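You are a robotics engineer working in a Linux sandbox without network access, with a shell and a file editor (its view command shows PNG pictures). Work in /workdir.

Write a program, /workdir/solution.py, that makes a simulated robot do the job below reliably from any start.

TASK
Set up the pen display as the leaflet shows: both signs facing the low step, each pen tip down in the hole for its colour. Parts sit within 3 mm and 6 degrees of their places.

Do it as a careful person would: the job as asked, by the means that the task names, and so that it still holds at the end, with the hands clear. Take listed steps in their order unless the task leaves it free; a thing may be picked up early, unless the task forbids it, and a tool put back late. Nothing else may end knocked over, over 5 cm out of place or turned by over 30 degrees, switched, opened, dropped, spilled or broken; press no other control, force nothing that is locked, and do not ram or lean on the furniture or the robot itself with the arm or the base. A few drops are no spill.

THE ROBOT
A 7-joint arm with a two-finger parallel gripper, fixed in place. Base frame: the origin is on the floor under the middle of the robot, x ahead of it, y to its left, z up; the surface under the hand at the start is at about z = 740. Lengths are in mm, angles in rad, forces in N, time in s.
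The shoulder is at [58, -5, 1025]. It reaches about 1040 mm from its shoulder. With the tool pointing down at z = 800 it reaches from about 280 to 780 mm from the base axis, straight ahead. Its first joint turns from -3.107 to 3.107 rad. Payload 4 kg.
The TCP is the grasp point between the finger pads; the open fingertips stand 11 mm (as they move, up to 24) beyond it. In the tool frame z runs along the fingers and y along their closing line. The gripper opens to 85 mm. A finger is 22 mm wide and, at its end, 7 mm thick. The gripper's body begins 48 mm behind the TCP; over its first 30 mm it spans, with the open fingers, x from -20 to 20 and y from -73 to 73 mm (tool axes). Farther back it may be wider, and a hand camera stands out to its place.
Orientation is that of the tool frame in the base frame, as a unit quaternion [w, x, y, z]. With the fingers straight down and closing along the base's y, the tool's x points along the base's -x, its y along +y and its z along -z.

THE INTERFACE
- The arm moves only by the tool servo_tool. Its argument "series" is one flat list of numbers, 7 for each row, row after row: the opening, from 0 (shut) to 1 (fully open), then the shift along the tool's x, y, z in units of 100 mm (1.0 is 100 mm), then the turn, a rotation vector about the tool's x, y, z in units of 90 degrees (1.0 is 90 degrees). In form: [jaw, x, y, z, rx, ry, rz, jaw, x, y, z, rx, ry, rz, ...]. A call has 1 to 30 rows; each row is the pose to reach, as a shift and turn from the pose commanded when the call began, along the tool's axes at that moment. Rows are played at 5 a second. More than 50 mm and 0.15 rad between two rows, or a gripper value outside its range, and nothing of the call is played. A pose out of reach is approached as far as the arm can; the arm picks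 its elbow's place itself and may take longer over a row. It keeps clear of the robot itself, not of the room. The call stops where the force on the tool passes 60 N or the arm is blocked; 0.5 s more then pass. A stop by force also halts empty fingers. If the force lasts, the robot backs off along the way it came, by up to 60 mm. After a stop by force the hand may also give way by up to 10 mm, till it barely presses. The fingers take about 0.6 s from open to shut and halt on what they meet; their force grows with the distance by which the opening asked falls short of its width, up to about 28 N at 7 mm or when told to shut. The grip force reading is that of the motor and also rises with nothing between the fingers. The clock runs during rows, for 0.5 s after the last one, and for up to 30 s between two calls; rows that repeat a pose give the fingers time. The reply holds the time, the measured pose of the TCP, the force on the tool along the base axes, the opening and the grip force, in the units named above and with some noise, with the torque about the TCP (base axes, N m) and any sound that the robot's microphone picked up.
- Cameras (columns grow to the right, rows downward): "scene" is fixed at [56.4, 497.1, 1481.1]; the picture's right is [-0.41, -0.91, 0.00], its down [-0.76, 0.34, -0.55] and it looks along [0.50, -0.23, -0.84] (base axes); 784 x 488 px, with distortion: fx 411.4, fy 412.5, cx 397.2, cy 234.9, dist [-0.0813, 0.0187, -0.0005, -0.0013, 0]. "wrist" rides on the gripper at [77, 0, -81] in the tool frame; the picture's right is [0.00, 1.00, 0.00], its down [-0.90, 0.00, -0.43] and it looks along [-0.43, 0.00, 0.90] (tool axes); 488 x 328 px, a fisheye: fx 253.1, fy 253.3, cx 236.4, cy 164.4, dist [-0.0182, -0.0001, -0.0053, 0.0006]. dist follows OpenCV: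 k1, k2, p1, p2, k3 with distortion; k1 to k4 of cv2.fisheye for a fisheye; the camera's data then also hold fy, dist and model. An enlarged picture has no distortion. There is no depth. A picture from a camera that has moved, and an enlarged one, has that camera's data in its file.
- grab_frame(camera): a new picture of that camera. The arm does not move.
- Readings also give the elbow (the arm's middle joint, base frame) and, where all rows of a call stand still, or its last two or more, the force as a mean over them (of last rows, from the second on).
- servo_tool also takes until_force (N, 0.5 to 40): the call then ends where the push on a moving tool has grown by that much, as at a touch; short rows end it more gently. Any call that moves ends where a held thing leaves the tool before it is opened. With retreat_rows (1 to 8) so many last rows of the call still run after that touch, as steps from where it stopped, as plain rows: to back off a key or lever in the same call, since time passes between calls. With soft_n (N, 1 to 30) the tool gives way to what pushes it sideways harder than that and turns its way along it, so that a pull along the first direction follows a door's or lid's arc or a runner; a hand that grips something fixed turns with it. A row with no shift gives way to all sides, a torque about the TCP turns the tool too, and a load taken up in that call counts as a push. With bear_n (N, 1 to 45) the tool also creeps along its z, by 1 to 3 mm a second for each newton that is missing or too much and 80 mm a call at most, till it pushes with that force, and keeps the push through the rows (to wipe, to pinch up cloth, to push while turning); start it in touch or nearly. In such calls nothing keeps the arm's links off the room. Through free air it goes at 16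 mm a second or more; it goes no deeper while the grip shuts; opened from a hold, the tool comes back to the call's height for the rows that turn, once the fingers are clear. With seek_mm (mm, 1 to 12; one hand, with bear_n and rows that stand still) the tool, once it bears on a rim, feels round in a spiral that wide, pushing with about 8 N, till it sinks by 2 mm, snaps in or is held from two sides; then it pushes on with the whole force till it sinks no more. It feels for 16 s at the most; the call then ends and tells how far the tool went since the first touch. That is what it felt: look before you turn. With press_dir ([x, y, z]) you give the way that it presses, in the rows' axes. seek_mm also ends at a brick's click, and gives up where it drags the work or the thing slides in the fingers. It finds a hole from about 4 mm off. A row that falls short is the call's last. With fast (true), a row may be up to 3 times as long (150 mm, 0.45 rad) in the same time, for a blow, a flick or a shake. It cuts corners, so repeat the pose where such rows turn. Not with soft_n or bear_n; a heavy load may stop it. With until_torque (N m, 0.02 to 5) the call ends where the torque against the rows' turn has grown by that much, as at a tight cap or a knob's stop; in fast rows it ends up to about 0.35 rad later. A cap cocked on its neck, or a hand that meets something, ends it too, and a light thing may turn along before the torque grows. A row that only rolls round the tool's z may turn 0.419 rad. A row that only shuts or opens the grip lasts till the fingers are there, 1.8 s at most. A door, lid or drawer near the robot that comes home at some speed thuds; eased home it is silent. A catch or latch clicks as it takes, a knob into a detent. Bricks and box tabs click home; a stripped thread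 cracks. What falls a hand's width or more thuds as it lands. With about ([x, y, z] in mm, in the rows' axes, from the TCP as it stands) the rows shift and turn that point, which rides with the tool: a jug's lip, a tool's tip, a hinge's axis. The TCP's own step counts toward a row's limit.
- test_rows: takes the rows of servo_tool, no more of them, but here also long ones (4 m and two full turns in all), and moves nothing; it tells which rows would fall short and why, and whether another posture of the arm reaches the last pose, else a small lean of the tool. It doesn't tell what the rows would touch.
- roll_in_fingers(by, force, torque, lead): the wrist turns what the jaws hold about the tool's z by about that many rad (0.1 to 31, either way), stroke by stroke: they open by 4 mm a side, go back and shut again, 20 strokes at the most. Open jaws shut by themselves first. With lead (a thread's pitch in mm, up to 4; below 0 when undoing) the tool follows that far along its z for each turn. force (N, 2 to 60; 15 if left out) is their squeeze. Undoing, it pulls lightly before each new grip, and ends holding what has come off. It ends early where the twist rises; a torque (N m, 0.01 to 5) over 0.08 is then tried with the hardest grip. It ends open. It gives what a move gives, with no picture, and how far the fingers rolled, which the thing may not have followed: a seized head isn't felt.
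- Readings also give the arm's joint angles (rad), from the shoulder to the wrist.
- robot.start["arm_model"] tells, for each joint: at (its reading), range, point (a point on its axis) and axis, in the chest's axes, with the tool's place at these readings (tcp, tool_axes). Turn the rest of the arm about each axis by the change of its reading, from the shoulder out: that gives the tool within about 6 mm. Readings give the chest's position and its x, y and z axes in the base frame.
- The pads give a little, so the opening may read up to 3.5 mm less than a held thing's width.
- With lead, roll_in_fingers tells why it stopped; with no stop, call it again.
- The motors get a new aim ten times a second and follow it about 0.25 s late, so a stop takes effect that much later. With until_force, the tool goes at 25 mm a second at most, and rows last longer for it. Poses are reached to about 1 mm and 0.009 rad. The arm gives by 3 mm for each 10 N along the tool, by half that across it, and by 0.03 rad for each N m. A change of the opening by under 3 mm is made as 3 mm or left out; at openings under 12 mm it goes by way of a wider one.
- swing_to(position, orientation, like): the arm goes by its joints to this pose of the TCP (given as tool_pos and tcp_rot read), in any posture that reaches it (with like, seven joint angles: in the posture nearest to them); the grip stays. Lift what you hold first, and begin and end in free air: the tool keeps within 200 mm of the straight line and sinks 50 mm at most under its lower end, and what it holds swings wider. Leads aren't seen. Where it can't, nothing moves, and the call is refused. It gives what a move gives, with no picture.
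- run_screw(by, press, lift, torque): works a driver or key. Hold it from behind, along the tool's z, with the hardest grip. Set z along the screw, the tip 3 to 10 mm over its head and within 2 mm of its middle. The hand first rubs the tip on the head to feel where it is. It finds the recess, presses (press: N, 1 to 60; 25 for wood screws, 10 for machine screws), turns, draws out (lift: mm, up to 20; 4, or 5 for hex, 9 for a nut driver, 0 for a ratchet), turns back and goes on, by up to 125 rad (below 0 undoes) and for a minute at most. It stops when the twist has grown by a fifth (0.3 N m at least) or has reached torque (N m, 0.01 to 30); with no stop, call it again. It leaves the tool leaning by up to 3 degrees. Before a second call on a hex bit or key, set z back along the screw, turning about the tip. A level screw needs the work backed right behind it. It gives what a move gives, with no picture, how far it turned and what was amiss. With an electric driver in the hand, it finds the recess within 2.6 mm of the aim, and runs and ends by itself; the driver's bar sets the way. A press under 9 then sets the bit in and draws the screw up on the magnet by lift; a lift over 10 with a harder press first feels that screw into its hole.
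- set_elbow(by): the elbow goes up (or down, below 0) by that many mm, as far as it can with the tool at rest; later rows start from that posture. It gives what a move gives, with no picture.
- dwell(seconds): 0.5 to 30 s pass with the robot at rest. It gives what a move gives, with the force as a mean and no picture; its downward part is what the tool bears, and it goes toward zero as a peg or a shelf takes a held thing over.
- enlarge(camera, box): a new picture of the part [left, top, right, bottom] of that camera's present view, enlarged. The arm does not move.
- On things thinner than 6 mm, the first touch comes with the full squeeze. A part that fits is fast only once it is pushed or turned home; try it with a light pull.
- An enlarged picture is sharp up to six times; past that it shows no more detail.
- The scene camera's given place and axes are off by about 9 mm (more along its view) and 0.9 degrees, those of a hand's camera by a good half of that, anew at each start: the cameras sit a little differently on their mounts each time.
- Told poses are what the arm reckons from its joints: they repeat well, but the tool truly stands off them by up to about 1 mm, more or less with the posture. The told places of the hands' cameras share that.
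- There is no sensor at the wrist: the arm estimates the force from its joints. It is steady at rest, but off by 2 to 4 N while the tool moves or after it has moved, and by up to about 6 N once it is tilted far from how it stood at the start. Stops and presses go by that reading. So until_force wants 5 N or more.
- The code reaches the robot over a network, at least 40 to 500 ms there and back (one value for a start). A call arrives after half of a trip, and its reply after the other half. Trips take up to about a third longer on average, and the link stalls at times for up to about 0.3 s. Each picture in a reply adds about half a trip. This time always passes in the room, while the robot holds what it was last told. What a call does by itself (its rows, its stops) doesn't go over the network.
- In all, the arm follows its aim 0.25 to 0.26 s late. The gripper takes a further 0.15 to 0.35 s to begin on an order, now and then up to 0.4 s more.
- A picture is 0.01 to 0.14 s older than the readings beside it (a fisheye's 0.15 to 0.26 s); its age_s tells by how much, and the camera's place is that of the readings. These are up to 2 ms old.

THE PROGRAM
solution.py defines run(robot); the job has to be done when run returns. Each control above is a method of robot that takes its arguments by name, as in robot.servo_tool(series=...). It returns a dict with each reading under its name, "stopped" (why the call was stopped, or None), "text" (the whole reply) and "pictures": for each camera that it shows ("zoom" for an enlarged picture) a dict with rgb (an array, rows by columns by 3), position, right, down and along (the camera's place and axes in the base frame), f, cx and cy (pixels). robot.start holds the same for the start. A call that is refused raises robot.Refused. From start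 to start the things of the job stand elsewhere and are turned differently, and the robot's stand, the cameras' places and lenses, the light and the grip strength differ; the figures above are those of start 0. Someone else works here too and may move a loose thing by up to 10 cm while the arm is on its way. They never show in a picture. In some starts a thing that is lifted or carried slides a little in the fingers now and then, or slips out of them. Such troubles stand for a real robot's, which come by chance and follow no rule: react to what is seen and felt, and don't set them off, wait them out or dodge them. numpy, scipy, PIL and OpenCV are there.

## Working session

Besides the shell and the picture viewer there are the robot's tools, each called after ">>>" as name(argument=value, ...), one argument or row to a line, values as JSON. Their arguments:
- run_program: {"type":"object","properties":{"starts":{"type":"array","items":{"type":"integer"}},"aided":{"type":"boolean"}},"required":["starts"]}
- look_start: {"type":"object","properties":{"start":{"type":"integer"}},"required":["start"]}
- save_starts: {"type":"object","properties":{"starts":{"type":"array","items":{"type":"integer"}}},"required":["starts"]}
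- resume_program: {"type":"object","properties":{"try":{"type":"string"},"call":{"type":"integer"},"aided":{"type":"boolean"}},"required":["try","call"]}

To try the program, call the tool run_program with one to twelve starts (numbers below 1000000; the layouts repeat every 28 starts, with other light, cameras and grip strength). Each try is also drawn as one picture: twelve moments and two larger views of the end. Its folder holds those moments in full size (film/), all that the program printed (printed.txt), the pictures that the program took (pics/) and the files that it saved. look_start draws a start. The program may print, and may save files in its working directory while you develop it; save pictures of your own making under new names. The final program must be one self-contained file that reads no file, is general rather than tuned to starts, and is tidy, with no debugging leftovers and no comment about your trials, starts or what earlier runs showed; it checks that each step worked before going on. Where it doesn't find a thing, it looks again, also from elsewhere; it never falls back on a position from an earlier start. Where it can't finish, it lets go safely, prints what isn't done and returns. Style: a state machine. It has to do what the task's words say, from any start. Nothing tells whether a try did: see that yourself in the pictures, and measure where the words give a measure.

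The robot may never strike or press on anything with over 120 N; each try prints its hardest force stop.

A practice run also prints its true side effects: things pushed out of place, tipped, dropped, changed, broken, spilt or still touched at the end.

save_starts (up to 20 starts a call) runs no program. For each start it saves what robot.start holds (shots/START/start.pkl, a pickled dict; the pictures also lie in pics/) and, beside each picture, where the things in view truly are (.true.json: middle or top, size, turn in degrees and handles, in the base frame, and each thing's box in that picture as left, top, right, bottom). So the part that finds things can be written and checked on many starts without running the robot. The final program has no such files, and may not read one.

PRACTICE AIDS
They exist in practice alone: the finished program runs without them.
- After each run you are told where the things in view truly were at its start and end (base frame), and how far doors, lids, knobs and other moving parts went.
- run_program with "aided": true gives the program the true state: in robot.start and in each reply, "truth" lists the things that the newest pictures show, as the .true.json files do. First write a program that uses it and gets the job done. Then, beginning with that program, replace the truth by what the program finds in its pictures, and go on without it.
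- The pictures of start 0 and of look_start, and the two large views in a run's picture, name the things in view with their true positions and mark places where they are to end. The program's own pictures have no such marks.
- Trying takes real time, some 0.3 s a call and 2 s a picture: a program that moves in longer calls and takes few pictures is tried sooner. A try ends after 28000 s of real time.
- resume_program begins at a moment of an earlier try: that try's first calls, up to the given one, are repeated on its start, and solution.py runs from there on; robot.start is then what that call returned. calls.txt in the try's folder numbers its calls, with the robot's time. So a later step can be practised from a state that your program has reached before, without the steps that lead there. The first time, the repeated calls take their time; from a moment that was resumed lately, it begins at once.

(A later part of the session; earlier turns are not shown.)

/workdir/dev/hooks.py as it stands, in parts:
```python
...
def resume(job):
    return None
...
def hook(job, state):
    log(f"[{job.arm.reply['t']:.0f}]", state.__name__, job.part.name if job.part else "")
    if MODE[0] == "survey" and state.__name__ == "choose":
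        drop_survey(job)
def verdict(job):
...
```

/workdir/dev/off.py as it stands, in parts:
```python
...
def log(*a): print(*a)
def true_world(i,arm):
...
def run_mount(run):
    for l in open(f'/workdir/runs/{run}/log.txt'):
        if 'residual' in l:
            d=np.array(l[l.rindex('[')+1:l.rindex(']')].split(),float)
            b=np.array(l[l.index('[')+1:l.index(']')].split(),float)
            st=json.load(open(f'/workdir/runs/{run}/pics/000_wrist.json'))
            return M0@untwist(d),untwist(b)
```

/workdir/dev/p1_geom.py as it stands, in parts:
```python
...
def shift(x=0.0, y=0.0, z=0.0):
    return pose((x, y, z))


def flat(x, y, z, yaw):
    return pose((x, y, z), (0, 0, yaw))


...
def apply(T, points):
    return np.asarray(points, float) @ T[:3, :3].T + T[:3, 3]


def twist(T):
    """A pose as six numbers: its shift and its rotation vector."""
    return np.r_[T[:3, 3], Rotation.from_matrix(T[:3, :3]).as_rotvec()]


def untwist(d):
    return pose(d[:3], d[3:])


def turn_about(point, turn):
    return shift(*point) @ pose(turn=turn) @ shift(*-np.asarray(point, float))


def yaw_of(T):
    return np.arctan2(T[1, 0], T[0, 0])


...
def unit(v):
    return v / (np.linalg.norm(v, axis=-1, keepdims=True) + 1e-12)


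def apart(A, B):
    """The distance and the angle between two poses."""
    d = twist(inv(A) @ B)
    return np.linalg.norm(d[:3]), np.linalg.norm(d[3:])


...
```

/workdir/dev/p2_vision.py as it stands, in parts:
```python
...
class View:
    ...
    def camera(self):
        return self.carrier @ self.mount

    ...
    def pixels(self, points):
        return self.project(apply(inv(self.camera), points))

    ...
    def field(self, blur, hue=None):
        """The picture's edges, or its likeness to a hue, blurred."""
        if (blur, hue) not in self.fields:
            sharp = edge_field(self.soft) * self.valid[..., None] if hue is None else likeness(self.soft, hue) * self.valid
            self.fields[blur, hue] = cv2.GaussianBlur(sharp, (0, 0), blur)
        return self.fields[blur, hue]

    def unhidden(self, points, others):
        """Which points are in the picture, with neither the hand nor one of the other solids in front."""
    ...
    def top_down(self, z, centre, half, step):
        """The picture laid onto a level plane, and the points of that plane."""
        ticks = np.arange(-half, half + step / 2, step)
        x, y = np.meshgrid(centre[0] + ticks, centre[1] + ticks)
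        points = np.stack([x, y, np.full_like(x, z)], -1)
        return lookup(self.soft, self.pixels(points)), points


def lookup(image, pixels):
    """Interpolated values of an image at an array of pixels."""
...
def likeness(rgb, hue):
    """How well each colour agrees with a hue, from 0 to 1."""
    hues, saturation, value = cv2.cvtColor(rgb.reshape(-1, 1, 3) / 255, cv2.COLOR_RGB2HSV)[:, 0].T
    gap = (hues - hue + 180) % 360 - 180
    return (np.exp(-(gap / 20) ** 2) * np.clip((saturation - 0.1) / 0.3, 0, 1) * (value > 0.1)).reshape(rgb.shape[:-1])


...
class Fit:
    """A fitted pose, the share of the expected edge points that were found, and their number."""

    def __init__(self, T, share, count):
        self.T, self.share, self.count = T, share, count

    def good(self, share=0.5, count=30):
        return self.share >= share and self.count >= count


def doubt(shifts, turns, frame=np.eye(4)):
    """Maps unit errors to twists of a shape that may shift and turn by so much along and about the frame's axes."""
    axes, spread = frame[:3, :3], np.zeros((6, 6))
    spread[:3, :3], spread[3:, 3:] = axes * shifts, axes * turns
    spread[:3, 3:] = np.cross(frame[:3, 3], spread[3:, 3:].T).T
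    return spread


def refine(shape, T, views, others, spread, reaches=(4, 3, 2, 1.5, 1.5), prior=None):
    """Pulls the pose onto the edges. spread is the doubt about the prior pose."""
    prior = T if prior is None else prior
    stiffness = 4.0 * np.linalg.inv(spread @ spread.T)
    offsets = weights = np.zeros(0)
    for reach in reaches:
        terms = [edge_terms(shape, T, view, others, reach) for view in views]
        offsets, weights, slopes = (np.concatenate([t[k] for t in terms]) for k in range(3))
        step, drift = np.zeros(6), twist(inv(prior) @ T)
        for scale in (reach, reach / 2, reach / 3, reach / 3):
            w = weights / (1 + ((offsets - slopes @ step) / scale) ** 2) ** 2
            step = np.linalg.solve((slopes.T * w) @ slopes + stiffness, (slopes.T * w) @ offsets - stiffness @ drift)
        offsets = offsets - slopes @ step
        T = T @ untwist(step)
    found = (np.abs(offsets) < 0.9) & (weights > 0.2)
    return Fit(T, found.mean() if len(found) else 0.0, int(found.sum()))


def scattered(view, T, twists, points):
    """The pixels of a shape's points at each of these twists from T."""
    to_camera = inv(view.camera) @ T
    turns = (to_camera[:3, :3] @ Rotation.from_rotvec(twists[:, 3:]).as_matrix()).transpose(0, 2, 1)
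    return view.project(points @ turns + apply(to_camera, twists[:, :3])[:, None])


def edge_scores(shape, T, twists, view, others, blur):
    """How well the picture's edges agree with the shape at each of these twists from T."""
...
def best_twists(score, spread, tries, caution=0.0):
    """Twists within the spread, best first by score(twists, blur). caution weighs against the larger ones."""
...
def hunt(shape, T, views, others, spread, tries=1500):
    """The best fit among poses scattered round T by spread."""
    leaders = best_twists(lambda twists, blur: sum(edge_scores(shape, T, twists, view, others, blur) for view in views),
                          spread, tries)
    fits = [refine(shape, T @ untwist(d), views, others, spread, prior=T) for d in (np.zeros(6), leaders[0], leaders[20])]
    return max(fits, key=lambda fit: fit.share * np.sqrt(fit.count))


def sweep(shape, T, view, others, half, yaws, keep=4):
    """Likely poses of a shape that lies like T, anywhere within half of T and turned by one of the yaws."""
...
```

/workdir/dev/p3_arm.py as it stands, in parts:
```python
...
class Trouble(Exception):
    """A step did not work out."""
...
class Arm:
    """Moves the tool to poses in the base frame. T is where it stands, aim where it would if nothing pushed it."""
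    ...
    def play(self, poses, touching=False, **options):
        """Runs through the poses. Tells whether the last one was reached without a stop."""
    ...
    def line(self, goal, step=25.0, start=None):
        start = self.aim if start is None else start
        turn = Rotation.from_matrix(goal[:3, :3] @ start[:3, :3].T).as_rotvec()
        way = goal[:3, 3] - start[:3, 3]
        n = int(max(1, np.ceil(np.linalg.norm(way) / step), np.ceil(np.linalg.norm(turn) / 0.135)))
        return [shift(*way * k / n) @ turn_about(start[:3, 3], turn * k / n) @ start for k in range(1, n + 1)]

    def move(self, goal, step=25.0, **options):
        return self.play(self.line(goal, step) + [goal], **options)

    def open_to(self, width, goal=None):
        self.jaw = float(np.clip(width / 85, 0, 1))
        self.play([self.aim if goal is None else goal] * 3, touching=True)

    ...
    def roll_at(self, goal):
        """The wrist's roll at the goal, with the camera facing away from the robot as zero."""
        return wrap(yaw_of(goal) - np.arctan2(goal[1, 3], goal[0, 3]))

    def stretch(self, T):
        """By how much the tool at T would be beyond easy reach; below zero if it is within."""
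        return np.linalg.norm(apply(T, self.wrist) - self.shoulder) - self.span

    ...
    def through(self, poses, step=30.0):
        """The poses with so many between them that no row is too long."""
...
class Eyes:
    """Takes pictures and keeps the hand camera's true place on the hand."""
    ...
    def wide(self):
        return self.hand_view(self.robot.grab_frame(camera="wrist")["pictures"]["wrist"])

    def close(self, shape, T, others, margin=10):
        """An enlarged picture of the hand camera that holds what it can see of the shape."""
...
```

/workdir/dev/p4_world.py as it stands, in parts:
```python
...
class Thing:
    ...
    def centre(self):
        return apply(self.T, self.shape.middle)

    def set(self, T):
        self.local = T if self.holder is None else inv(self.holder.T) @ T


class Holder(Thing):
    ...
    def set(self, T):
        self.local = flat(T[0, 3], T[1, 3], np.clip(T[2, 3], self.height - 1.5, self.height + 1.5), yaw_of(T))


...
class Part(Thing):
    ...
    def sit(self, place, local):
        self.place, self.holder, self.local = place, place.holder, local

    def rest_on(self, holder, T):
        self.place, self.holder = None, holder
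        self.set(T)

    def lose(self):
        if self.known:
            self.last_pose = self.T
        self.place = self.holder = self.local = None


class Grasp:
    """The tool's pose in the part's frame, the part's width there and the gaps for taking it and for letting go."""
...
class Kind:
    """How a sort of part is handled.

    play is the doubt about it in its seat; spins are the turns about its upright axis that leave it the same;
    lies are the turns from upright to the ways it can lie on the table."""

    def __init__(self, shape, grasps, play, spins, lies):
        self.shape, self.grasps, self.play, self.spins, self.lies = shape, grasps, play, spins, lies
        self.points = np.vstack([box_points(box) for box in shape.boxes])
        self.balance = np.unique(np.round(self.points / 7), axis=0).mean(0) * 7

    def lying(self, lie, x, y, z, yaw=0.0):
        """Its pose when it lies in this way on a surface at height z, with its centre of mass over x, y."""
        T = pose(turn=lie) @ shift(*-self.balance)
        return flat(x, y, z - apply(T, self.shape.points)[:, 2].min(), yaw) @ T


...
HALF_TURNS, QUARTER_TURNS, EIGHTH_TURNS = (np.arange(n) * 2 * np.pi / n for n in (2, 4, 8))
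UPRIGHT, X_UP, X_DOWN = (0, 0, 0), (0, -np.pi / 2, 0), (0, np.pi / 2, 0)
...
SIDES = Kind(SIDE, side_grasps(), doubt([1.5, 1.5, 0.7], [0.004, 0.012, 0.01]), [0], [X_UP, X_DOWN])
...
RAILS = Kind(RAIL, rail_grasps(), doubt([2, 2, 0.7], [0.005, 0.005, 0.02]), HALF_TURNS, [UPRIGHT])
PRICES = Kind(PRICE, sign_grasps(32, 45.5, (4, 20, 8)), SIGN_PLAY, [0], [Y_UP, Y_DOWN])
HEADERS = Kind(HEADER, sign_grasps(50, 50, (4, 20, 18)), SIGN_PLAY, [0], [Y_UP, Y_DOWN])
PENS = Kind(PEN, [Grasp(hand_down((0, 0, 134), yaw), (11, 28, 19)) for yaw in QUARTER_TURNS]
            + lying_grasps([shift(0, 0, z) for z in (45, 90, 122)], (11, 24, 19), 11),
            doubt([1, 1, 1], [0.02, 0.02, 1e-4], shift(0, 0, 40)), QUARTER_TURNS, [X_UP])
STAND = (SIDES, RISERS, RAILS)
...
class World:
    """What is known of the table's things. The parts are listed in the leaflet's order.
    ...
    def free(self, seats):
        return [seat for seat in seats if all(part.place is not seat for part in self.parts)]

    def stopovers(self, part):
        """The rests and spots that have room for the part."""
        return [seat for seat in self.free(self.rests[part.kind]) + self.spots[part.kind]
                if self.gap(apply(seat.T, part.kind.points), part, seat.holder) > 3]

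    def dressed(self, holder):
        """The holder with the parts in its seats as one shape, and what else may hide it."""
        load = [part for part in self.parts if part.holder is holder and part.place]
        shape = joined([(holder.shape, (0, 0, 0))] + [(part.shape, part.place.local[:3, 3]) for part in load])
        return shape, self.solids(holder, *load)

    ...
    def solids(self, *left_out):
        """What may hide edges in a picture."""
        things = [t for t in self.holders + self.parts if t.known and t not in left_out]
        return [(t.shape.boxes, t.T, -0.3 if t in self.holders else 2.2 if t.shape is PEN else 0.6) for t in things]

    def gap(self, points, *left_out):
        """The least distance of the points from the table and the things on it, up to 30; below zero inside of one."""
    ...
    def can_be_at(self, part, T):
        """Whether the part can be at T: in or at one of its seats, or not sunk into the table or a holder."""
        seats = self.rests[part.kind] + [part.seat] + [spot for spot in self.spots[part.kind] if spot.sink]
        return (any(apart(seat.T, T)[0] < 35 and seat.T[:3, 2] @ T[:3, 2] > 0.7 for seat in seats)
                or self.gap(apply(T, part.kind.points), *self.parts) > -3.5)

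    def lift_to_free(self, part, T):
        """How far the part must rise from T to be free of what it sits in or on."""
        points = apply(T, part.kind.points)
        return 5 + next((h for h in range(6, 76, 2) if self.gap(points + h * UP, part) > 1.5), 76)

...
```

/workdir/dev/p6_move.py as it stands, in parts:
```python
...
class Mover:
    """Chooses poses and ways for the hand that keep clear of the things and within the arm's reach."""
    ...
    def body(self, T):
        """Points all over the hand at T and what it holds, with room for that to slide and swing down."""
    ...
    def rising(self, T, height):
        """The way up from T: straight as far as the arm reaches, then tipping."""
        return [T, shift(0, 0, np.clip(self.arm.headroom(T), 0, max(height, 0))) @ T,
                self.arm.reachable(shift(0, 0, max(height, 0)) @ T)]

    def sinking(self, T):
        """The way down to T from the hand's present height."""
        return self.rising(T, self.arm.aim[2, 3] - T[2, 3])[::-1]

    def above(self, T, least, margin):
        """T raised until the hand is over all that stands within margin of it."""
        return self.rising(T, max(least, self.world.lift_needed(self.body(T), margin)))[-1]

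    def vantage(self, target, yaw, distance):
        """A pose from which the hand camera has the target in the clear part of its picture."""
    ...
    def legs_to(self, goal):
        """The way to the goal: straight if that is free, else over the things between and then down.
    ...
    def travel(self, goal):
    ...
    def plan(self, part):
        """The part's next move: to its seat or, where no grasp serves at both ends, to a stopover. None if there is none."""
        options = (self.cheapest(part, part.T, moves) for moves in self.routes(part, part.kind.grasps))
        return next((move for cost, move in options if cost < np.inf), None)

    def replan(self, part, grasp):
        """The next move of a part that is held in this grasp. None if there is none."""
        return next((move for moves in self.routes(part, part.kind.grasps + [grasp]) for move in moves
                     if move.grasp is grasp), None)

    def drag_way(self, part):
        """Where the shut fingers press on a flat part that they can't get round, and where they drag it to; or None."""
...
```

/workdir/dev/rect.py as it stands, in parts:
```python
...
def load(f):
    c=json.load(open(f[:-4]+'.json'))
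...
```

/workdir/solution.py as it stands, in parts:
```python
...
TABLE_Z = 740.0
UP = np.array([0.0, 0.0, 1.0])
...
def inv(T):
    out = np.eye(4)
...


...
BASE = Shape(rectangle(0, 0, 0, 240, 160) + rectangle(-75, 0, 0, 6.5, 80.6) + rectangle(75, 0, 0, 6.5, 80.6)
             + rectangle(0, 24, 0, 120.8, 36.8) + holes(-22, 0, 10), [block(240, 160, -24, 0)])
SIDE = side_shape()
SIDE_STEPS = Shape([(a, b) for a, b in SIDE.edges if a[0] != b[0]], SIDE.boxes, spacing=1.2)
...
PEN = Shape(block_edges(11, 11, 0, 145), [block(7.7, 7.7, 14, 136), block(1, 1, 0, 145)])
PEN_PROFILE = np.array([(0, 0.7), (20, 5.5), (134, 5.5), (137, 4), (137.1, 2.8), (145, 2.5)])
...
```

```bash
cd /workdir/dev; cp -r /workdir/dev /workdir/dev_bak4_mid 2>/dev/null; rm -f /workdir/dev_bak4_mid/*.png; : > mode.txt
python3 - <<'EOF'
import re
s=open('p2_vision.py').read()
s=s.replace('''    """A fitted pose, the share of the expected edge points that were found, and their number."""

    def __init__(self, T, share, count):
        self.T, self.share, self.count = T, share, count
''','''    """A fitted pose and the share of the expected edge points that were found. It is blind if too few were in view."""

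    def __init__(self, T, share, expected):
        self.T, self.share, self.count, self.blind = T, float(share), round(share * expected), expected < 35
''')
s=s.replace("return Fit(T, found.mean() if len(found) else 0.0, int(found.sum()))","return Fit(T, found.mean() if len(found) else 0.0, len(found))")
open('p2_vision.py','w').write(s)

s=open('p4_world.py').read()
s=s.replace('''    def stopovers(self, part):''','''    def seats_for(self, part):
        """The free seats on the boards and the base that the part would fit."""
        return self.free(self.rests[part.kind] + [other.seat for other in self.parts if other.kind is part.kind])

    def stopovers(self, part):''')
s=s.replace('''        seats = self.rests[part.kind] + [part.seat] + [spot for spot in self.spots[part.kind] if spot.sink]
''','''        seats = self.seats_for(part) + [spot for spot in self.spots[part.kind] if spot.sink]
''')
s=s.replace('''    def lift_to_free(self, part, T):''','''    def fallen(self, part, T):
        """Where the part would meet something if it fell from T without turning."""
        points = apply(T, part.kind.points)
        return shift(0, 0, -next(h for h in range(0, 1500, 2) if self.gap(points - h * UP, part) < 1)) @ T

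    def lift_to_free(self, part, T):''')
open('p4_world.py','w').write(s)
EOF
cat > p5_look.py <<'EOF'


# ---------------------------------------------------------------- finding things

ROUGH = doubt([5, 5, 8], [0.015, 0.015, 0.05])
ON_TABLE = doubt([2, 2, 0.6], [0.002, 0.002, 0.012])
ASKEW = doubt([4, 4, 4], [0.1, 0.1, 0.06])


def ranked(fits):
    return sorted(fits, key=lambda fit: -fit.share ** 2 * np.sqrt(fit.count))


def find_level(holder, shape, centre, half, views, others, spread):
    """The best fit of a holder, dressed as shape, that lies within half of centre. Its outline fits either way round."""
    def either_way(T, views):
        return [refine(shape, T @ flat(0, 0, 0, flip), views, others, spread) for flip in HALF_TURNS]

    level, yaws = shift(*centre[:2], holder.height), np.arange(0, np.pi, 0.05)
    fits = [fit for view in views for T in sweep(holder.outline, level, view, others, half, yaws, 6)
            for fit in either_way(T, [view])]
    return ranked(either_way(hunt(shape, ranked(fits)[0].T, views, others, spread).T, views))[0]


def fit_steps(T, view, others, tool):
    """A side in the fingers shows only its rim: the edges across it tell how it has slid, the others how it leans."""
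    slides = doubt([3, 0, 5], [0, 0.08, 0], tool)[:, [0, 2, 4]]
    slide = best_twists(lambda twists, blur: edge_scores(SIDE_STEPS, T, twists, view, others, blur), slides, 6000, 0.08)[0]
    return hunt(SIDE, T @ untwist(slide), [view], others, doubt([0.01, 0.6, 0.01], [0.006, 1e-4, 0.006], tool), 300)


def pen_scores(hue, T, twists, view, others, blur):
    """By how much the hue is stronger just inside of a pen's outline than outside, at each of these twists from T."""
    heights = np.r_[0.5:24:1.5, 24:124:5, 124:145:1.5]
    radii = np.interp(heights, *PEN_PROFILE.T)[:, None]
    axis, side = heights[:, None] * UP, unit(np.cross(UP, apply(inv(T), view.camera[:3, 3])))
    inside = np.vstack([axis + k * np.maximum(radii - 1.2, 0) * side for k in (-1, 0, 1)])
    outside = np.vstack([axis + k * (radii + 1.2) * side for k in (-1, 1)] + [z * UP for z in np.r_[-7:-1, 149:155]])
    means = []
    for points in (inside, outside):
        points = points[view.unhidden(apply(T, points), others)]
        if len(points) < 12:
            return np.zeros(len(twists))
        means.append(lookup(view.field(blur, hue), scattered(view, T, twists, points)).mean(1))
    return means[0] - means[1]


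def fit_pen(hue, T, views, others, spread, tries=1500):
    """A pen's glitter blurs its edges, so it is fitted by its colour. The colour's contrast stands for the share."""
    def score(twists, blur):
        return np.mean([pen_scores(hue, T, twists, view, others, blur) for view in views], 0)

    best = best_twists(score, spread, tries, 0.01)[:1]
    found = T @ untwist(best[0])
    in_view = sum(view.unhidden(apply(found, np.arange(145.0)[:, None] * UP), others).sum() for view in views)
    return Fit(found, np.sqrt(max(score(best, 1.0)[0], 0.0) * 1.4), in_view)


def pen_colour(hue, T, views, others):
    """How well the upper end of a pen at T, where it doesn't mirror the light, agrees with the hue."""
    points = apply(T, np.arange(122.0, 145.0, 0.5)[:, None] * UP)
    colours = np.vstack([lookup(view.soft, view.pixels(points[view.unhidden(points, others)])) for view in views])
    return float(likeness(colours, hue).mean()) if len(colours) else 0.0


def hue_patches(view, hue, z, width, others):
    """The larger patches of this hue that are less wide than width, each as points at height z."""
    image, plane = view.top_down(z, view.camera[:2, 3], 560, 2.0)
    mask = cv2.morphologyEx(likeness(image, hue), cv2.MORPH_TOPHAT, np.ones((width // 2, width // 2))) > 0.25
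    mask[mask] = view.unhidden(plane[mask], others)
    count, labels = cv2.connectedComponents(cv2.morphologyEx(mask.astype(np.uint8), cv2.MORPH_CLOSE, np.ones((3, 3))))
    sizes = np.bincount(labels.ravel())
    return [plane[labels == k] for k in sorted(range(1, count), key=lambda k: -sizes[k])[:5] if sizes[k] > 80]


def loosely(part, T):
    """The doubt about a part near T that may lean on something."""
    middle = shift(*part.shape.middle)
    if part.kind is not PENS:
        return doubt([5] * 3, [0.14] * 3, middle)
    if T[2, 2] > 0.7:
        return doubt([5, 5, 10], [0.25, 0.25, 1e-4], shift(0, 0, 30))
    return doubt([16, 8, 16], [0.12, 0.3, 1e-4], middle)


def fit_near(part, T, views, others, spread, tries=1500):
    if part.kind is PENS:
        return fit_pen(part.hue, T, views, others, spread, tries)
    return hunt(part.shape, T, views, others, spread, tries)


def lying_poses(part, view, others):
    """Poses in which the view may show the part lying on the table or on a holder."""
    kind, poses = part.kind, []
    if kind is PENS:
        for patch in hue_patches(view, part.hue, TABLE_Z + 45, 26, others):
            along = np.linalg.svd(patch - patch.mean(0), full_matrices=False)[2][0]
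            middle = patch.mean(0)
            for z in (TABLE_Z + 6, TABLE_Z + 45):
                at = middle + (middle - view.camera[:3, 3]) * (middle[2] - z - 5) / (view.camera[2, 3] - middle[2])
                poses.append(kind.lying(X_UP, *at[:2], z, np.arctan2(along[1], along[0])))
        return poses
    areas = [(view.camera[:2, 3], 330)] if part.hue is None else \
        [(patch.mean(0)[:2], 50) for patch in hue_patches(view, part.hue, TABLE_Z + 45, 110, others)]
    poses = [T for centre, half in areas for lie in kind.lies for z in (TABLE_Z, TABLE_Z + 22) for T in
             sweep(part.shape, kind.lying(lie, *centre, z), view, others, half, np.arange(0, 6.28, 0.06))]
    return [fit.T for fit in ranked(refine(part.shape, T, [view], others, ASKEW) for T in poses)[:6]]


def guess_poses(part, view, world):
    """Fits of a lost part to the view, best first: lying loose, in a seat or under the place where it was last."""
    others, last = world.solids(part), part.last_pose
    seated = [min((seat.T @ flat(0, 0, 0, spin) for spin in HALF_TURNS), key=lambda T: apart(T, last)[1])
              for seat in world.seats_for(part)]
    fits = [fit_near(part, T, [view], others, loosely(part, T), 3000)
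            for T in seated + [world.fallen(part, last)] + lying_poses(part, view, others)]
    return ranked(fit for fit in fits if fit.good(0.5) and world.can_be_at(part, fit.T))


def fit_loose(part, T, views, others):
    """The part's pose near T, from close views. A pen may lie either way round, a sign on either face."""
    starts = [fit_near(part, T, views, others, loosely(part, T), 6000).T]
    if part.kind is PENS:
        starts.append(starts[0] @ turn_about(PEN.middle, (0, np.pi, 0)) @ flat(0, 0, 0, np.pi))
    fits = ranked(fit_near(part, start, views, others, 0.3 * loosely(part, start)) for start in starts)
    log("  loose", [round(fit.share, 3) for fit in fits])  #dbg
    if part.kind in (PRICES, HEADERS) and not faces_front(part.shape, fits[0].T, views, others):
        fits[0].T = fits[0].T @ flat(0, 0, 0, np.pi)
    return fits[0]


def faces_front(sign, T, views, others):
    """Whether a sign at T has its print on the front. Print makes the brightness of a face vary."""
    x, z = np.meshgrid(np.arange(-65.0, 65.0, 0.7), np.arange(12.0, sign.high[2] - 5, 0.7))
    votes = 0.0
    for view in views:
        facing = -unit(apply(inv(T), view.camera[:3, 3]) - sign.middle)[1]
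        points = apply(T, np.stack([x, np.full_like(x, -2 * np.sign(facing)), z], -1))
        seen = view.unhidden(points.reshape(-1, 3), others).reshape(x.shape)
        grey = lookup(view.soft, view.pixels(points)).mean(2)
        steps = np.abs(grey[:, 3:] - grey[:, :-3])[seen[:, 3:] & seen[:, :-3]]
        if len(steps) > 300:
            log("  print", round(facing, 2), steps.mean() / (grey.mean() + 20))  #dbg
            votes += facing * np.clip(steps.mean() / (grey.mean() + 20) / 0.022 - 1, -1, 1)
    return votes >= 0
EOF
grep -h "print " ../runs/01[3-6]_*/log.txt | awk '{printf "%.3f %.3f | ", $2,$3}'
```

```text
0.011 0.054 | 0.008 0.077 | 0.008 0.043 | 0.007 0.066 | 0.009 0.039 | 0.008 0.064 | 0.007 0.035 | 0.016 0.058 | 0.015 0.043 | 0.011 0.071 | 0.012 0.059 | 0.008 0.085 | 0.005 0.041 | 0.006 0.065 | 0.005 0.050 | 0.005 0.071 | 0.012 0.038 | 0.011 0.063 | 0.017 0.034 | 0.014 0.052 | 0.007 0.041 | 0.006 0.061 | 0.015 0.039 | 0.012 0.065 | 0.017 0.048 | 0.011 0.073 | 0.011 0.058 | 0.011 0.086 | 0.014 0.053 | 0.013 0.080 | 0.018 0.043 | 0.016 0.067 | 0.005 0.060 | 0.004 0.072 | 0.005 0.046 | 0.004 0.072 | 0.008 0.054 | 0.008 0.075 | 0.011 0.046 | 0.010 0.069 | 0.013 0.056 | 0.021 0.079 | 0.006 0.058 | 0.006 0.082 | 0.009 0.042 | 0.007 0.065 | 0.006 0.035 | 0.006 0.057 | 
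```

```bash
cd /workdir/dev
python3 - <<'EOF'
s=open('p5_look.py').read()
s=s.replace('''    if part.kind is PENS:
        starts.append(starts[0] @ turn_about(PEN.middle, (0, np.pi, 0)) @ flat(0, 0, 0, np.pi))''','''    if part.kind is PENS and T[2, 2] < 0.7:
        starts.append(starts[0] @ turn_about(PEN.middle, (np.pi, 0, 0)))''')
s=s.replace("/ 0.022 - 1","/ 0.026 - 1")
open('p5_look.py','w').write(s)
EOF
cat > p7_job.py <<'EOF'


# ---------------------------------------------------------------- the job

TROUBLES_PER_PART, TROUBLES_IN_ALL = 8, 24

# Where a part is set down, attempt after attempt: steps along and across the fingers' pads.
NUDGES = [(0, 0), (0, 0), (1, 0), (-1, 0), (0, 0.6), (0, -0.6), (2, 0), (-2, 0), (0, 0)]


class Job:
    """The state machine. Each state does one step, checks it and returns the next state, or raises Trouble."""

    def __init__(self, robot):
        self.robot = robot
        self.arm = Arm(robot)
        self.eyes = Eyes(robot, self.arm)
        self.world = World(self.arm)
        self.mover = Mover(self.arm, self.world)
        self.overviews = []
        self.part = self.transfer = self.origin = None
        self.attempts = self.troubles = 0
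        self.surveyed = False

    def run(self):
        state = self.find_base
        state = resume(self) or state  #dbg
        while state:
            state = hook(self, state) or state  #dbg
            try:
                state = state()
            except (Trouble, self.robot.Refused) as trouble:
                print(f"{state.__name__} {self.part.name if self.part else ''}: {trouble}")
                log("TROUBLE", trouble, self.arm.reply["t"], self.arm.width, self.arm.reply["stopped"])  #dbg
                state = self.after_trouble(state)
        missing = [part.name for part in self.world.parts if not part.done]
        print("Not done: " + ", ".join(missing) if missing else "The pen display is set up.")
        verdict(self)  #dbg

    def after_trouble(self, state):
        self.troubles += 1
        if self.part:
            self.part.troubles += 1
        if state == self.park:
            return None
        if state == self.put_back or self.troubles > TROUBLES_IN_ALL + 2:
            return self.park
        return self.recover

    # ---- looking

    def facing(self, target):
        """The yaw that keeps the wrist's present roll over the target."""
        return np.arctan2(target[1], target[0]) + np.clip(self.arm.roll_at(self.arm.T), -2.2, 2.2)

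    def go_and_see(self, target, distance, yaw=None):
        self.mover.travel(self.mover.vantage(target, self.facing(target) if yaw is None else yaw, distance))

    def look_round(self, centre, radius):
        """Goes over centre and then round it, and yields a wide view from each place."""
        bearing = np.arctan2(centre[1], centre[0])
        spots = [(0, 0)] + [(radius * np.cos(bearing + a), radius * np.sin(bearing + a)) for a in (1.57, 3.14, -1.57, 0)]
        for k, spot in enumerate(spots):
            target = np.array([*np.add(centre[:2], spot), TABLE_Z])
            target[:2] = unit(target[:2]) * np.clip(np.linalg.norm(target[:2]), 380, 700)
            self.go_and_see(target, 420, np.arctan2(target[1], target[0]) + 1.3 * (-1) ** k)
            yield self.eyes.wide()

    def spot_holder(self, holder, views, centre, half):
        """Searches the views for the holder. Tells whether it is there."""
        shape, others = self.world.dressed(holder)
        spread = ON_TABLE if self.surveyed or holder is not self.world.base else ROUGH
        fit = find_level(holder, shape, centre, half, views, others, spread)
        log("  spot", holder.name, twist(fit.T), round(fit.share, 2), fit.count)  #dbg
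        if fit.good(0.6, 100):
            holder.set(fit.T)
        return fit.good(0.6, 100)

    def find_holder(self, holder, centre, half):
        if not any(self.spot_holder(holder, [view], centre, half) for view in self.look_round(centre, 0.6 * half)):
            raise Trouble(f"the {holder.name} is nowhere to be seen")

    def measure_holder(self, holder):
        """Fits the holder and its load to a new picture. Returns that view, or None if the holder isn't there."""
        shape, others = self.world.dressed(holder)
        view = self.eyes.close(shape, holder.T, others)
        fit = hunt(shape, flat(*holder.T[:2, 3], holder.height, yaw_of(holder.T)), [view], others, ON_TABLE)
        log("  holder", holder.name, twist(inv(holder.T) @ fit.T), round(fit.share, 2), fit.count)  #dbg
        if fit.good(0.62):
            holder.set(fit.T)
        return view if fit.good(0.62) or fit.blind else None

    def measure_part(self, part, *spreads):
        """Fits the part to a new picture, with more doubt only where that fits clearly better. Tells whether it is there."""
        others = self.world.solids(part)
        view = self.eyes.close(part.shape, part.T, others, 18)
        best = None
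        for spread in spreads:
            fit = fit_near(part, part.T, [view], others, spread)
            if best is None or fit.share > best.share + 0.08:
                best = fit
            log("  part", twist(inv(part.T) @ fit.T), round(fit.share, 2), fit.count)  #dbg
            if best.good(0.75, 20):
                break
        seen = best.good(0.45 if part.kind is PENS else 0.6, 20)
        if seen and part.kind is not PENS:
            part.set(best.T)
        return seen or best.blind

    def measure_held(self):
        """Follows a part that has slid in the fingers, as far as the camera can tell."""
        part, tool = self.part, inv(self.part.local)
        if self.transfer.grasp.width > 20:
            self.measure_part(part, doubt([1.5, 0.5, 1.5], [0.006, 0.02, 0.006], tool),
                              doubt([5, 0.5, 7], [0.01, 0.12, 0.01], tool))
        elif part.kind is SIDES:
            others = self.world.solids(part)
            fit = fit_steps(part.T, self.eyes.close(SIDE, part.T, others, 18), others, tool)
            log("  steps", twist(inv(part.T) @ fit.T), round(fit.share, 2), fit.count)  #dbg
            part.set(fit.T)
        elif part.kind is not PENS:
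            self.measure_part(part, doubt([2.5, 0.5, 0.01], [0.006, 1e-4, 0.006], shift(*tool[:3, 3])))

    def examine(self, part, T):
        """The fit of a part that is expected near T, to pictures from two sides."""
        centre, others, views = apply(T, part.shape.middle), self.world.solids(part), []
        for roll in (1, -1) if self.arm.roll_at(self.arm.T) > 0 else (-1, 1):
            self.go_and_see(centre, max(250, TABLE_Z + 320 - centre[2]), np.arctan2(centre[1], centre[0]) + 1.2 * roll)
            views.append(self.eyes.close(part.shape, T, others, 30))
        fit = fit_loose(part, T, views, others)
        log("  examine", twist(fit.T), round(fit.share, 2), fit.count, self.world.can_be_at(part, fit.T))  #dbg
        return fit if self.world.can_be_at(part, fit.T) else Fit(T, 0, 0)

    def settle(self, part, seat, seated):
        """Notes the part as sitting in the seat if it was measured there. Tells whether it was."""
        distance, angle = apart(seat.holder.T @ seated, part.T)
        log("  settle", twist(inv(seat.holder.T @ seated) @ part.T)) if distance < 20 and angle < 0.4 else 0  #dbg
        sits = distance < (6 if part.kind is PENS else 2.4) and angle < (0.07 if seat is part.seat else 0.035)
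        if sits:
            part.sit(seat, seated)
        return sits

    def found_at(self, part, T):
        """Notes where the part was found: in a seat, or loose."""
        part.rest_on(None, T)
        seats = self.world.free(self.world.rests[part.kind] + [part.seat])
        any(self.settle(part, seat, seat.local @ flat(0, 0, 0, spin))
            for seat in seats for spin in (part.kind.spins if seat is part.seat else QUARTER_TURNS))

    # ---- states: getting to know the table

    def find_base(self):
        arm, base = self.arm, self.world.base
        self.part, self.surveyed, self.overviews = None, False, []
        found = not self.troubles and self.spot_holder(base, [self.eyes.lens], arm.T[:3, 3], 500)
        arm.play(arm.through(self.mover.rising(arm.T, TABLE_Z + 340 - arm.T[2, 3])))
        if not found:
            self.find_holder(base, arm.T[:3, 3], 500)
        return self.calibrate

    def calibrate(self):
        """Learns from six views of the base how the hand camera sits."""
        eyes, base = self.eyes, self.world.base
        centre, views, poses = base.T[:3, 3], [], []
        for distance, roll in ((400, 2.1), (400, 0), (400, -2.1), (240, -2.1), (240, 0), (240, 2.1)):
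            self.go_and_see(centre, distance, np.arctan2(centre[1], centre[0]) + roll)
            if distance > 300:
                self.overviews.append(eyes.wide())
            views.append(eyes.close(BASE, base.T, [], 16))
            poses.append(find_level(base, BASE, centre, 45, views[-1:], [], 2 * ROUGH).T)
            mount, T, residual = calibrate(views, poses, eyes.told_mount)
            if residual > 2.0:
                raise Trouble("the views of the base disagree")
            eyes.mount = mount
            base.set(T)
        log("  base", twist(T), "residual", residual, twist(inv(eyes.told_mount) @ mount))  #dbg
        for view in self.overviews:
            view.mount = eyes.mount
        return self.find_boards

    def find_boards(self):
        centre = self.world.base.centre
        for board in (self.world.pen_board, self.world.parts_board):
            if not self.spot_holder(board, self.overviews, centre, 500):
                self.find_holder(board, centre, 500)
        return self.read_pen_board

    def read_pen_board(self):
        """Tells the pens apart by their colours, and the signs' faces by their print."""
        world, board, views = self.world, self.world.pen_board, []
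        for side, y in ((1, 70), (-1, -20)):
            self.go_and_see(apply(board.T, (0, y, 20)), 360, yaw_of(board.T) + side * np.pi / 2)
            views.append(self.measure_holder(board))
        if not all(views):
            raise Trouble("the pen board is not where it was")
        shares = np.array([[pen_colour(pen.hue, other.T, views, world.solids(other)) for other in world.pens]
                           for pen in world.pens])
        sockets = [world.pens[k].place for k in linear_sum_assignment(-shares)[1]]
        log("  colours", shares[linear_sum_assignment(-shares)])  #dbg
        for pen, socket in zip(world.pens, sockets):
            pen.sit(socket, socket.local)
        for sign in world.signs:
            if not faces_front(sign.shape, sign.T, views, world.solids(sign)):
                sign.local = sign.local @ flat(0, 0, 0, np.pi)
        self.surveyed, self.part = True, world.riser
        world.riser.last_pose = world.parts_board.T @ flat(70, 60, 0, np.pi / 2)
        return self.search

    # ---- states: moving one part

    def choose(self):
        """Takes a part of the leaflet's next step that the fingers can get at. Without the stand, nothing can follow."""
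        waiting = [part for part in self.world.parts if not part.done]
        hopeful = [part for part in waiting if part.troubles < TROUBLES_PER_PART]
        self.part = None
        if any(part.kind in STAND and part not in hopeful for part in waiting):
            return self.park
        if not hopeful:
            return self.inspect
        for self.part in [part for part in hopeful if part.step == hopeful[0].step]:
            if not self.part.known:
                return self.search
            self.transfer = self.mover.plan(self.part)
            if self.transfer:
                return self.approach
        return self.drag

    def approach(self):
        """Goes over the part and makes sure that it is there."""
        part = self.part
        log("  plan", self.transfer.seat.holder.name, twist(self.transfer.seated), "grasp", twist(self.transfer.grasp.T), round(self.transfer.cost, 1))  #dbg
        self.arm.jaw = self.transfer.grasp.opening / 85
        self.mover.travel(self.mover.above(part.T @ self.transfer.grasp.T, 50, 60))
        if part.kind is PENS and part.holder and not self.measure_holder(part.holder):
            raise Trouble(f"the {part.holder.name} is not where it was")
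        if not self.measure_part(part, part.kind.play, 2.5 * part.kind.play):
            raise Trouble("it is not where it was")
        return self.take

    def take(self):
        arm, part, grasp = self.arm, self.part, self.transfer.grasp
        pick, lift = part.T @ grasp.T, self.world.lift_to_free(part, part.T)
        arm.play(arm.through(self.mover.sinking(shift(0, 0, 6) @ pick @ shift(0, 0, -24)), 20))
        if not arm.play(arm.through([shift(0, 0, 6) @ pick, pick, pick], 5), until_force=12):
            log("  touch", twist(inv(pick) @ arm.T))  #dbg
            if apart(pick, arm.T)[0] > 4:
                raise Trouble("the fingers met something")
            arm.move(shift(0, 0, 1.5) @ arm.aim)
        arm.open_to(0)
        log("  grip", arm.width, arm.force, twist(inv(pick) @ arm.T))  #dbg
        if not -3.7 < arm.width - grasp.width < 2.5:
            raise Trouble("the fingers closed on something else")
        self.origin = arm.T
        part.rest_on(arm, arm.T @ untwist(twist(inv(arm.T) @ pick) * (1, 0, 1, 0, 1, 0)) @ inv(grasp.T))
        arm.move(shift(0, 0, lift) @ arm.aim, step=8)
        return self.carry

    def hand_for(self, height, aside=(0, 0, 0)):
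        """The tool's pose that puts the held part so high over its seat."""
        seat = self.transfer.seat
        frame = seat.holder.T @ shift(*seat.local[:3, 3])
        tipped = frame @ turn_about((0, 0, 16), (seat.tilt, 0, 0)) @ shift(0, 0, height) @ inv(frame)
        return shift(*aside) @ tipped @ self.transfer.T @ inv(self.part.local)

    def height(self):
        balance = self.part.kind.balance
        return apply(self.part.T, balance)[2] - apply(self.transfer.T, balance)[2]

    def lower(self, poses, force):
        """Lowers the part until it touches. A touch higher than the seat's rim shows that it has slid by so much."""
        if self.arm.play(poses, until_force=force):
            return
        excess = self.height() - self.transfer.seat.sink - 1.5
        log("  felt", self.height(), self.arm.force, str(self.arm.reply["stopped"])[:30])  #dbg
        if excess > 32:
            raise Trouble("something is in the way")
        if excess > 1:
            self.part.set(shift(0, 0, -excess) @ self.part.T)

    def carry(self):
        """Brings the part over its seat, looks whether that is still there, and goes down to it."""
        part, seat, grasp, self.attempts = self.part, self.transfer.seat, self.transfer.grasp, 0
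        aside = -8 * seat.holder.T[:3, 1] * (part.kind is RAILS)
        self.mover.travel(self.mover.above(self.hand_for(seat.sink + 8, aside), 15, 25))
        self.measure_held()
        if apart(grasp.T, inv(part.local))[1] > 0.12:
            return self.rethink
        if not self.measure_holder(seat.holder):
            return self.follow_holder
        self.lower(self.arm.through(self.mover.sinking(self.hand_for(seat.sink + 8, aside)), 5), 12)
        return self.insert

    def rethink(self):
        """Finds a new move for a part that has swung in the fingers."""
        self.part.troubles += 1
        transfer = self.mover.replan(self.part, Grasp(inv(self.part.local), self.transfer.grasp.widths))
        if transfer is None or self.part.troubles >= TROUBLES_PER_PART:
            return self.put_back
        self.transfer = transfer
        return self.carry

    def follow_holder(self):
        """Finds the base or board again, with the part in the hand."""
        holder = self.transfer.seat.holder
        self.find_holder(holder, holder.centre, 200)
        return self.rethink

    def insert(self):
        """Lines the part up with its seat and lowers it; where it lands on a rim, lifts it for another attempt."""
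        arm, seat = self.arm, self.transfer.seat
        pointed = self.part.kind is PENS and seat.sink > 0
        if self.height() < seat.sink + 5:
            arm.move(shift(0, 0, seat.sink + 8 - self.height()) @ arm.aim, step=6)
        if self.attempts == len(NUDGES):
            self.part.troubles += 1
            return self.put_back
        if not self.measure_holder(seat.holder):
            return self.follow_holder
        across = unit(arm.T[:3, 1] * (1, 1, 0))
        aside = (6 if pointed else 2) * np.dot(NUDGES[self.attempts], [np.cross(across, UP), across])
        self.attempts += 1
        arm.move(self.hand_for(seat.sink + 3, aside), step=6)
        way = [self.hand_for(seat.sink - 20, aside), self.hand_for(seat.sink - 32), self.hand_for(seat.drop)] if pointed \
            else [self.hand_for(seat.drop, aside)]
        self.lower(arm.through(way + way[-1:], 4 if pointed else 2), 8)
        log("  down ", twist(inv(self.transfer.T) @ self.part.T), seat.holder.T[:3, :3].T @ arm.force)  #dbg
        self.measure_held()
        log("  seen ", twist(inv(self.transfer.T) @ self.part.T))  #dbg
        upright = apart(self.transfer.T, self.part.T)[1] < 0.06 + seat.tilt
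        return self.release if upright and self.height() < seat.caught else self.insert

    def release(self):
        """Lets go and draws back. Behind a tipped part there is no room: there the hand leaves toward the front."""
        arm, seat = self.arm, self.transfer.seat
        back = arm.aim
        if seat.tilt:
            arm.open_to(self.transfer.grasp.parting, shift(*-0.8 * seat.T[:3, 1]) @ arm.aim)
            back = turn_about(apply(arm.aim, (0, 0, 20)), (0.22 - seat.tilt) * seat.T[:3, 0]) @ arm.aim
        else:
            arm.open_to(self.transfer.grasp.parting)
        self.part.rest_on(seat.holder, self.transfer.T)
        way = self.mover.rising(back @ shift(0, 0, -30), 30)
        arm.play(arm.through([back] + way + way[-1:], 10))
        return self.check if seat is self.part.seat else self.locate

    def check(self):
        """Sees whether the part sits in its seat. If it stands there askew, it is taken anew."""
        part = self.part
        if part in self.world.signs:
            self.go_and_see(part.centre, 230, yaw_of(part.holder.T) - np.pi / 2)
            self.measure_holder(part.holder)
        if not self.measure_part(part, part.kind.play, 2 * part.kind.play if part.kind is PENS else ASKEW):
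            raise Trouble("it is not in its place")
        return self.choose if self.settle(part, self.transfer.seat, self.transfer.seated) else self.locate

    # ---- states: when something has gone wrong

    def locate(self):
        """Measures a part that has been left somewhere for a new grasp."""
        self.part.troubles += 1
        fit = self.examine(self.part, self.part.T)
        if not fit.good(0.62):
            return self.search
        self.found_at(self.part, fit.T)
        return self.choose

    def drag(self):
        """Drags a flat part with the shut fingers to where they can get round it."""
        arm, part, way = self.arm, self.part, self.mover.drag_way(self.part)
        if way is None:
            part.troubles += 2
            raise Trouble("the fingers cannot get at it")
        hand, step = way
        log("  drag", twist(hand), step[:3, 3])  #dbg
        arm.jaw = 0.04
        self.mover.travel(self.mover.above(hand, 30, 40))
        arm.play(arm.through(self.mover.sinking(shift(0, 0, 8) @ hand), 15))
        if arm.move(shift(0, 0, -6) @ hand, step=3, until_force=6):
            raise Trouble("it is not under the fingers")
        arm.play([arm.aim] * 4 + arm.line(step @ arm.aim, 2.5), bear_n=8)
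        part.rest_on(None, step @ part.T)
        arm.play(arm.through(self.mover.rising(arm.aim, 45), 10))
        return self.locate

    def put_back(self):
        """Sets the part down where it was taken."""
        arm, part = self.arm, self.part
        self.mover.travel(self.mover.above(self.origin, 30, 25))
        arm.play(arm.through(self.mover.sinking(self.origin), 4), until_force=8)
        arm.open_to(self.transfer.grasp.opening)
        part.rest_on(None, part.T)
        arm.play(arm.through(self.mover.rising(arm.aim @ shift(0, 0, -30), 30), 10))
        return self.survey

    def recover(self):
        """Gets the hand clear, then carries on with the part or looks at everything again."""
        arm, part = self.arm, self.part
        held = part is not None and part.holder is arm
        if held and arm.holding:
            return self.carry if part.troubles < TROUBLES_PER_PART and self.troubles < TROUBLES_IN_ALL else self.put_back
        if held:
            part.lose()
        elif part is not None and part.known:
            part.rest_on(None, part.T)
        arm.open_to(max(arm.width + 6, 16))
        arm.play(arm.through(self.mover.rising(arm.aim, max(45, TABLE_Z + 250 - arm.aim[2, 3])), 10))
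        if self.troubles >= TROUBLES_IN_ALL:
            return self.park
        return self.survey if self.surveyed else self.find_base

    def survey(self):
        """Measures the base and the boards anew with the parts that wait on them, and finds one that has been moved."""
        for holder in self.world.holders:
            self.go_and_see(holder.centre, 400)
            if not self.measure_holder(holder):
                self.find_holder(holder, holder.centre, 200)
            for part in self.world.parts:
                if part.holder is holder and part.kind in STAND and not part.done:
                    self.measure_part(part, part.kind.play)
        return self.search if self.part and self.part.troubles < TROUBLES_PER_PART else self.choose

    def search(self):
        """Looks for the part all round its last place. A clear fit ends the search; else the best one is taken."""
        part, tried, fits = self.part, [], [Fit(None, 0, 0)]
        part.lose()
        for view in self.look_round(part.last_pose[:3, 3], 220):
            guesses = guess_poses(part, view, self.world)
            log("  guesses", [(twist(g.T).round(1).tolist(), round(g.share, 2), g.count) for g in guesses[:4]])  #dbg
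            for guess in guesses[:3]:
                if not fits[0].good(part.kind.clear_fit) and not any(part.kind.alike(guess.T, T) for T in tried):
                    tried.append(guess.T)
                    fits = ranked(fits + [self.examine(part, guess.T)])
            if fits[0].good(part.kind.clear_fit):
                break
        if not fits[0].good(0.62):
            part.troubles += 3
            raise Trouble("it is nowhere to be seen")
        self.found_at(part, fits[0].T)
        return self.choose

    # ---- states: the end

    def inspect(self):
        """Looks the whole display over. A sign or pen that has left its place is set in again."""
        world, views = self.world, []
        for turn in (-0.6, 0.6):
            self.go_and_see(apply(world.base.T, (0, 0, 90)), 330, yaw_of(world.base.T) - np.pi / 2 + turn)
            views.append(self.measure_holder(world.base))
        if not all(views):
            raise Trouble("the base is not where it was")
        for part in world.signs + world.pens:
            if part.done:
                fit = fit_near(part, part.T, views, world.solids(part), 2 * part.kind.play)
                log("  inspect", part.name, twist(inv(part.T) @ fit.T), round(fit.share, 2), fit.count)  #dbg
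                if not fit.good(0.45) or (part.kind is not PENS and apart(part.T, fit.T)[0] > 2.6):
                    self.part = part
                    raise Trouble("it has left its place")
        return self.park

    def park(self):
        """Leaves the hand empty, open and well over the table."""
        arm = self.arm
        if arm.holding:
            arm.move(shift(0, 0, TABLE_Z - arm.aim[2, 3]) @ arm.aim, step=5, until_force=8)
            arm.open_to(arm.width + 14)
            self.part.lose()
        arm.play(arm.through(self.mover.rising(arm.aim, TABLE_Z + 340 - arm.aim[2, 3])))
        arm.open_to(85)
        return None


def run(robot):
    Job(robot).run()
EOF
python3 - <<'EOF'
s=open('/workdir/dev/p4_world.py').read()
s=s.replace('''    lies are the turns from upright to the ways it can lie on the table."""

    def __init__(self, shape, grasps, play, spins, lies):
        self.shape, self.grasps, self.play, self.spins, self.lies = shape, grasps, play, spins, lies
''','''    lies are the turns from upright to the ways it can lie on the table; a fit with a share of clear_fit leaves no doubt."""

    def __init__(self, shape, grasps, play, spins, lies, clear_fit=0.78):
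        self.shape, self.grasps, self.play, self.spins, self.lies = shape, grasps, play, spins, lies
        self.clear_fit = clear_fit
''')
s=s.replace('''    def lying(self, lie, x, y, z, yaw=0.0):''','''    def alike(self, A, B):
        """Whether the part takes up much the same room at both poses."""
        a, b = apply(A, self.points[::9]), apply(B, self.points)
        return np.linalg.norm(a[:, None] - b, axis=2).min(1).max() < 9

    def lying(self, lie, x, y, z, yaw=0.0):''')
s=s.replace("QUARTER_TURNS, [X_UP])","QUARTER_TURNS, [X_UP], 0.68)")
open('/workdir/dev/p4_world.py','w').write(s)
EOF
cat > plan_test.py <<'EOF'
from off import *
import off
class R: pass
for i in map(int,sys.argv[1:]) if len(sys.argv)>1 else range(28):
    r=R(); r.start=pickle.load(open(f'/workdir/shots/{i}/start.pkl','rb'))
    A=Arm(r); W=true_world(i,A)
    if W is None: print(i,'no world'); continue
    M=Mover(A,W); notes=[]
    off.log=lambda *a: None
    def go(goal,tag):
        p=A.through(sum(M.legs_to(goal),[]))
        g=min(W.gap(M.body(T)) for T in p[::2]); st=max(A.stretch(T) for T in p)
        g0=min(W.gap(M.body(T)) for T in (p[0],p[-1]))
        lean=max(np.arccos(-T[2,2]) for T in p)
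        if g<min(8,g0-1) or st>3 or lean>0.7: notes.append(f'{tag} gap {g:.0f} st {st:.0f} lean {lean:.1f}')
        A.T=A.aim=goal; A.joints[6]=A.roll_at(goal)
    t0=time.time()
    for p in W.parts:
      while not p.done:
        t=M.plan(p)
        if t is None: notes.append(p.name+' NO PLAN'); p.sit(p.seat,p.seat.local); break
        g=t.grasp.T
        if t.seat is not p.seat or p.kind is SIDES and t.grasp.cost>0 or p.kind is not SIDES and t.grasp.cost>1.6: notes.append(f'{p.name} {t.seat.holder.name} g{g[:3,3].round(0).tolist()} lean {np.arccos(-g[2,2]):.2f} c{t.cost:.1f}')
        A.width=t.grasp.opening; lift=W.lift_to_free(p,p.T)
        go(M.above(p.T@g,50,60),p.name+' appr')
        A.T=A.aim=p.T@g; p.rest_on(A,p.T); A.width=t.grasp.width; A.T=A.aim=shift(0,0,lift)@A.T
        go(M.above(shift(0,0,t.seat.sink+8)@t.T@inv(p.local),15,25),p.name+' carry')
        A.T=A.aim=t.T@g; p.sit(t.seat,t.seated); A.T=A.aim=M.rising(A.T@shift(0,0,-30),30)[-1]
    print(i,round(time.time()-t0),notes,flush=True)
EOF
time python3 plan_test.py
```

```text
0 17 []
1 11 ['left side base g[0.0, -22.0, 50.0] lean 0.00 c6.2', 'header sign pen board g[10.0, 0.0, 50.0] lean 0.60 c8.4']
2 12 ['right side base g[0.0, 16.0, 82.0] lean 0.52 c2.4']
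3 12 []
4 12 []
5 12 []
6 10 []
7 11 []
8 12 []
9 12 []
10 11 []
11 13 []
12 13 []
13 10 ['header sign base g[-10.0, 0.0, 50.0] lean 0.40 c5.9']
14 9 []
15 15 []
16 17 []
17 12 []
18 10 []
19 12 []
20 11 []
21 14 []
22 18 []
23 13 []
24 11 []
25 13 []
26 16 []
27 12 []/workdir/dev/plan_test.py:14: RuntimeWarning: invalid value encountered in arccos
  lean=max(np.arccos(-T[2,2]) for T in p)

real	5m51.592s
user	5m47.094s
sys	0m4.334s
```

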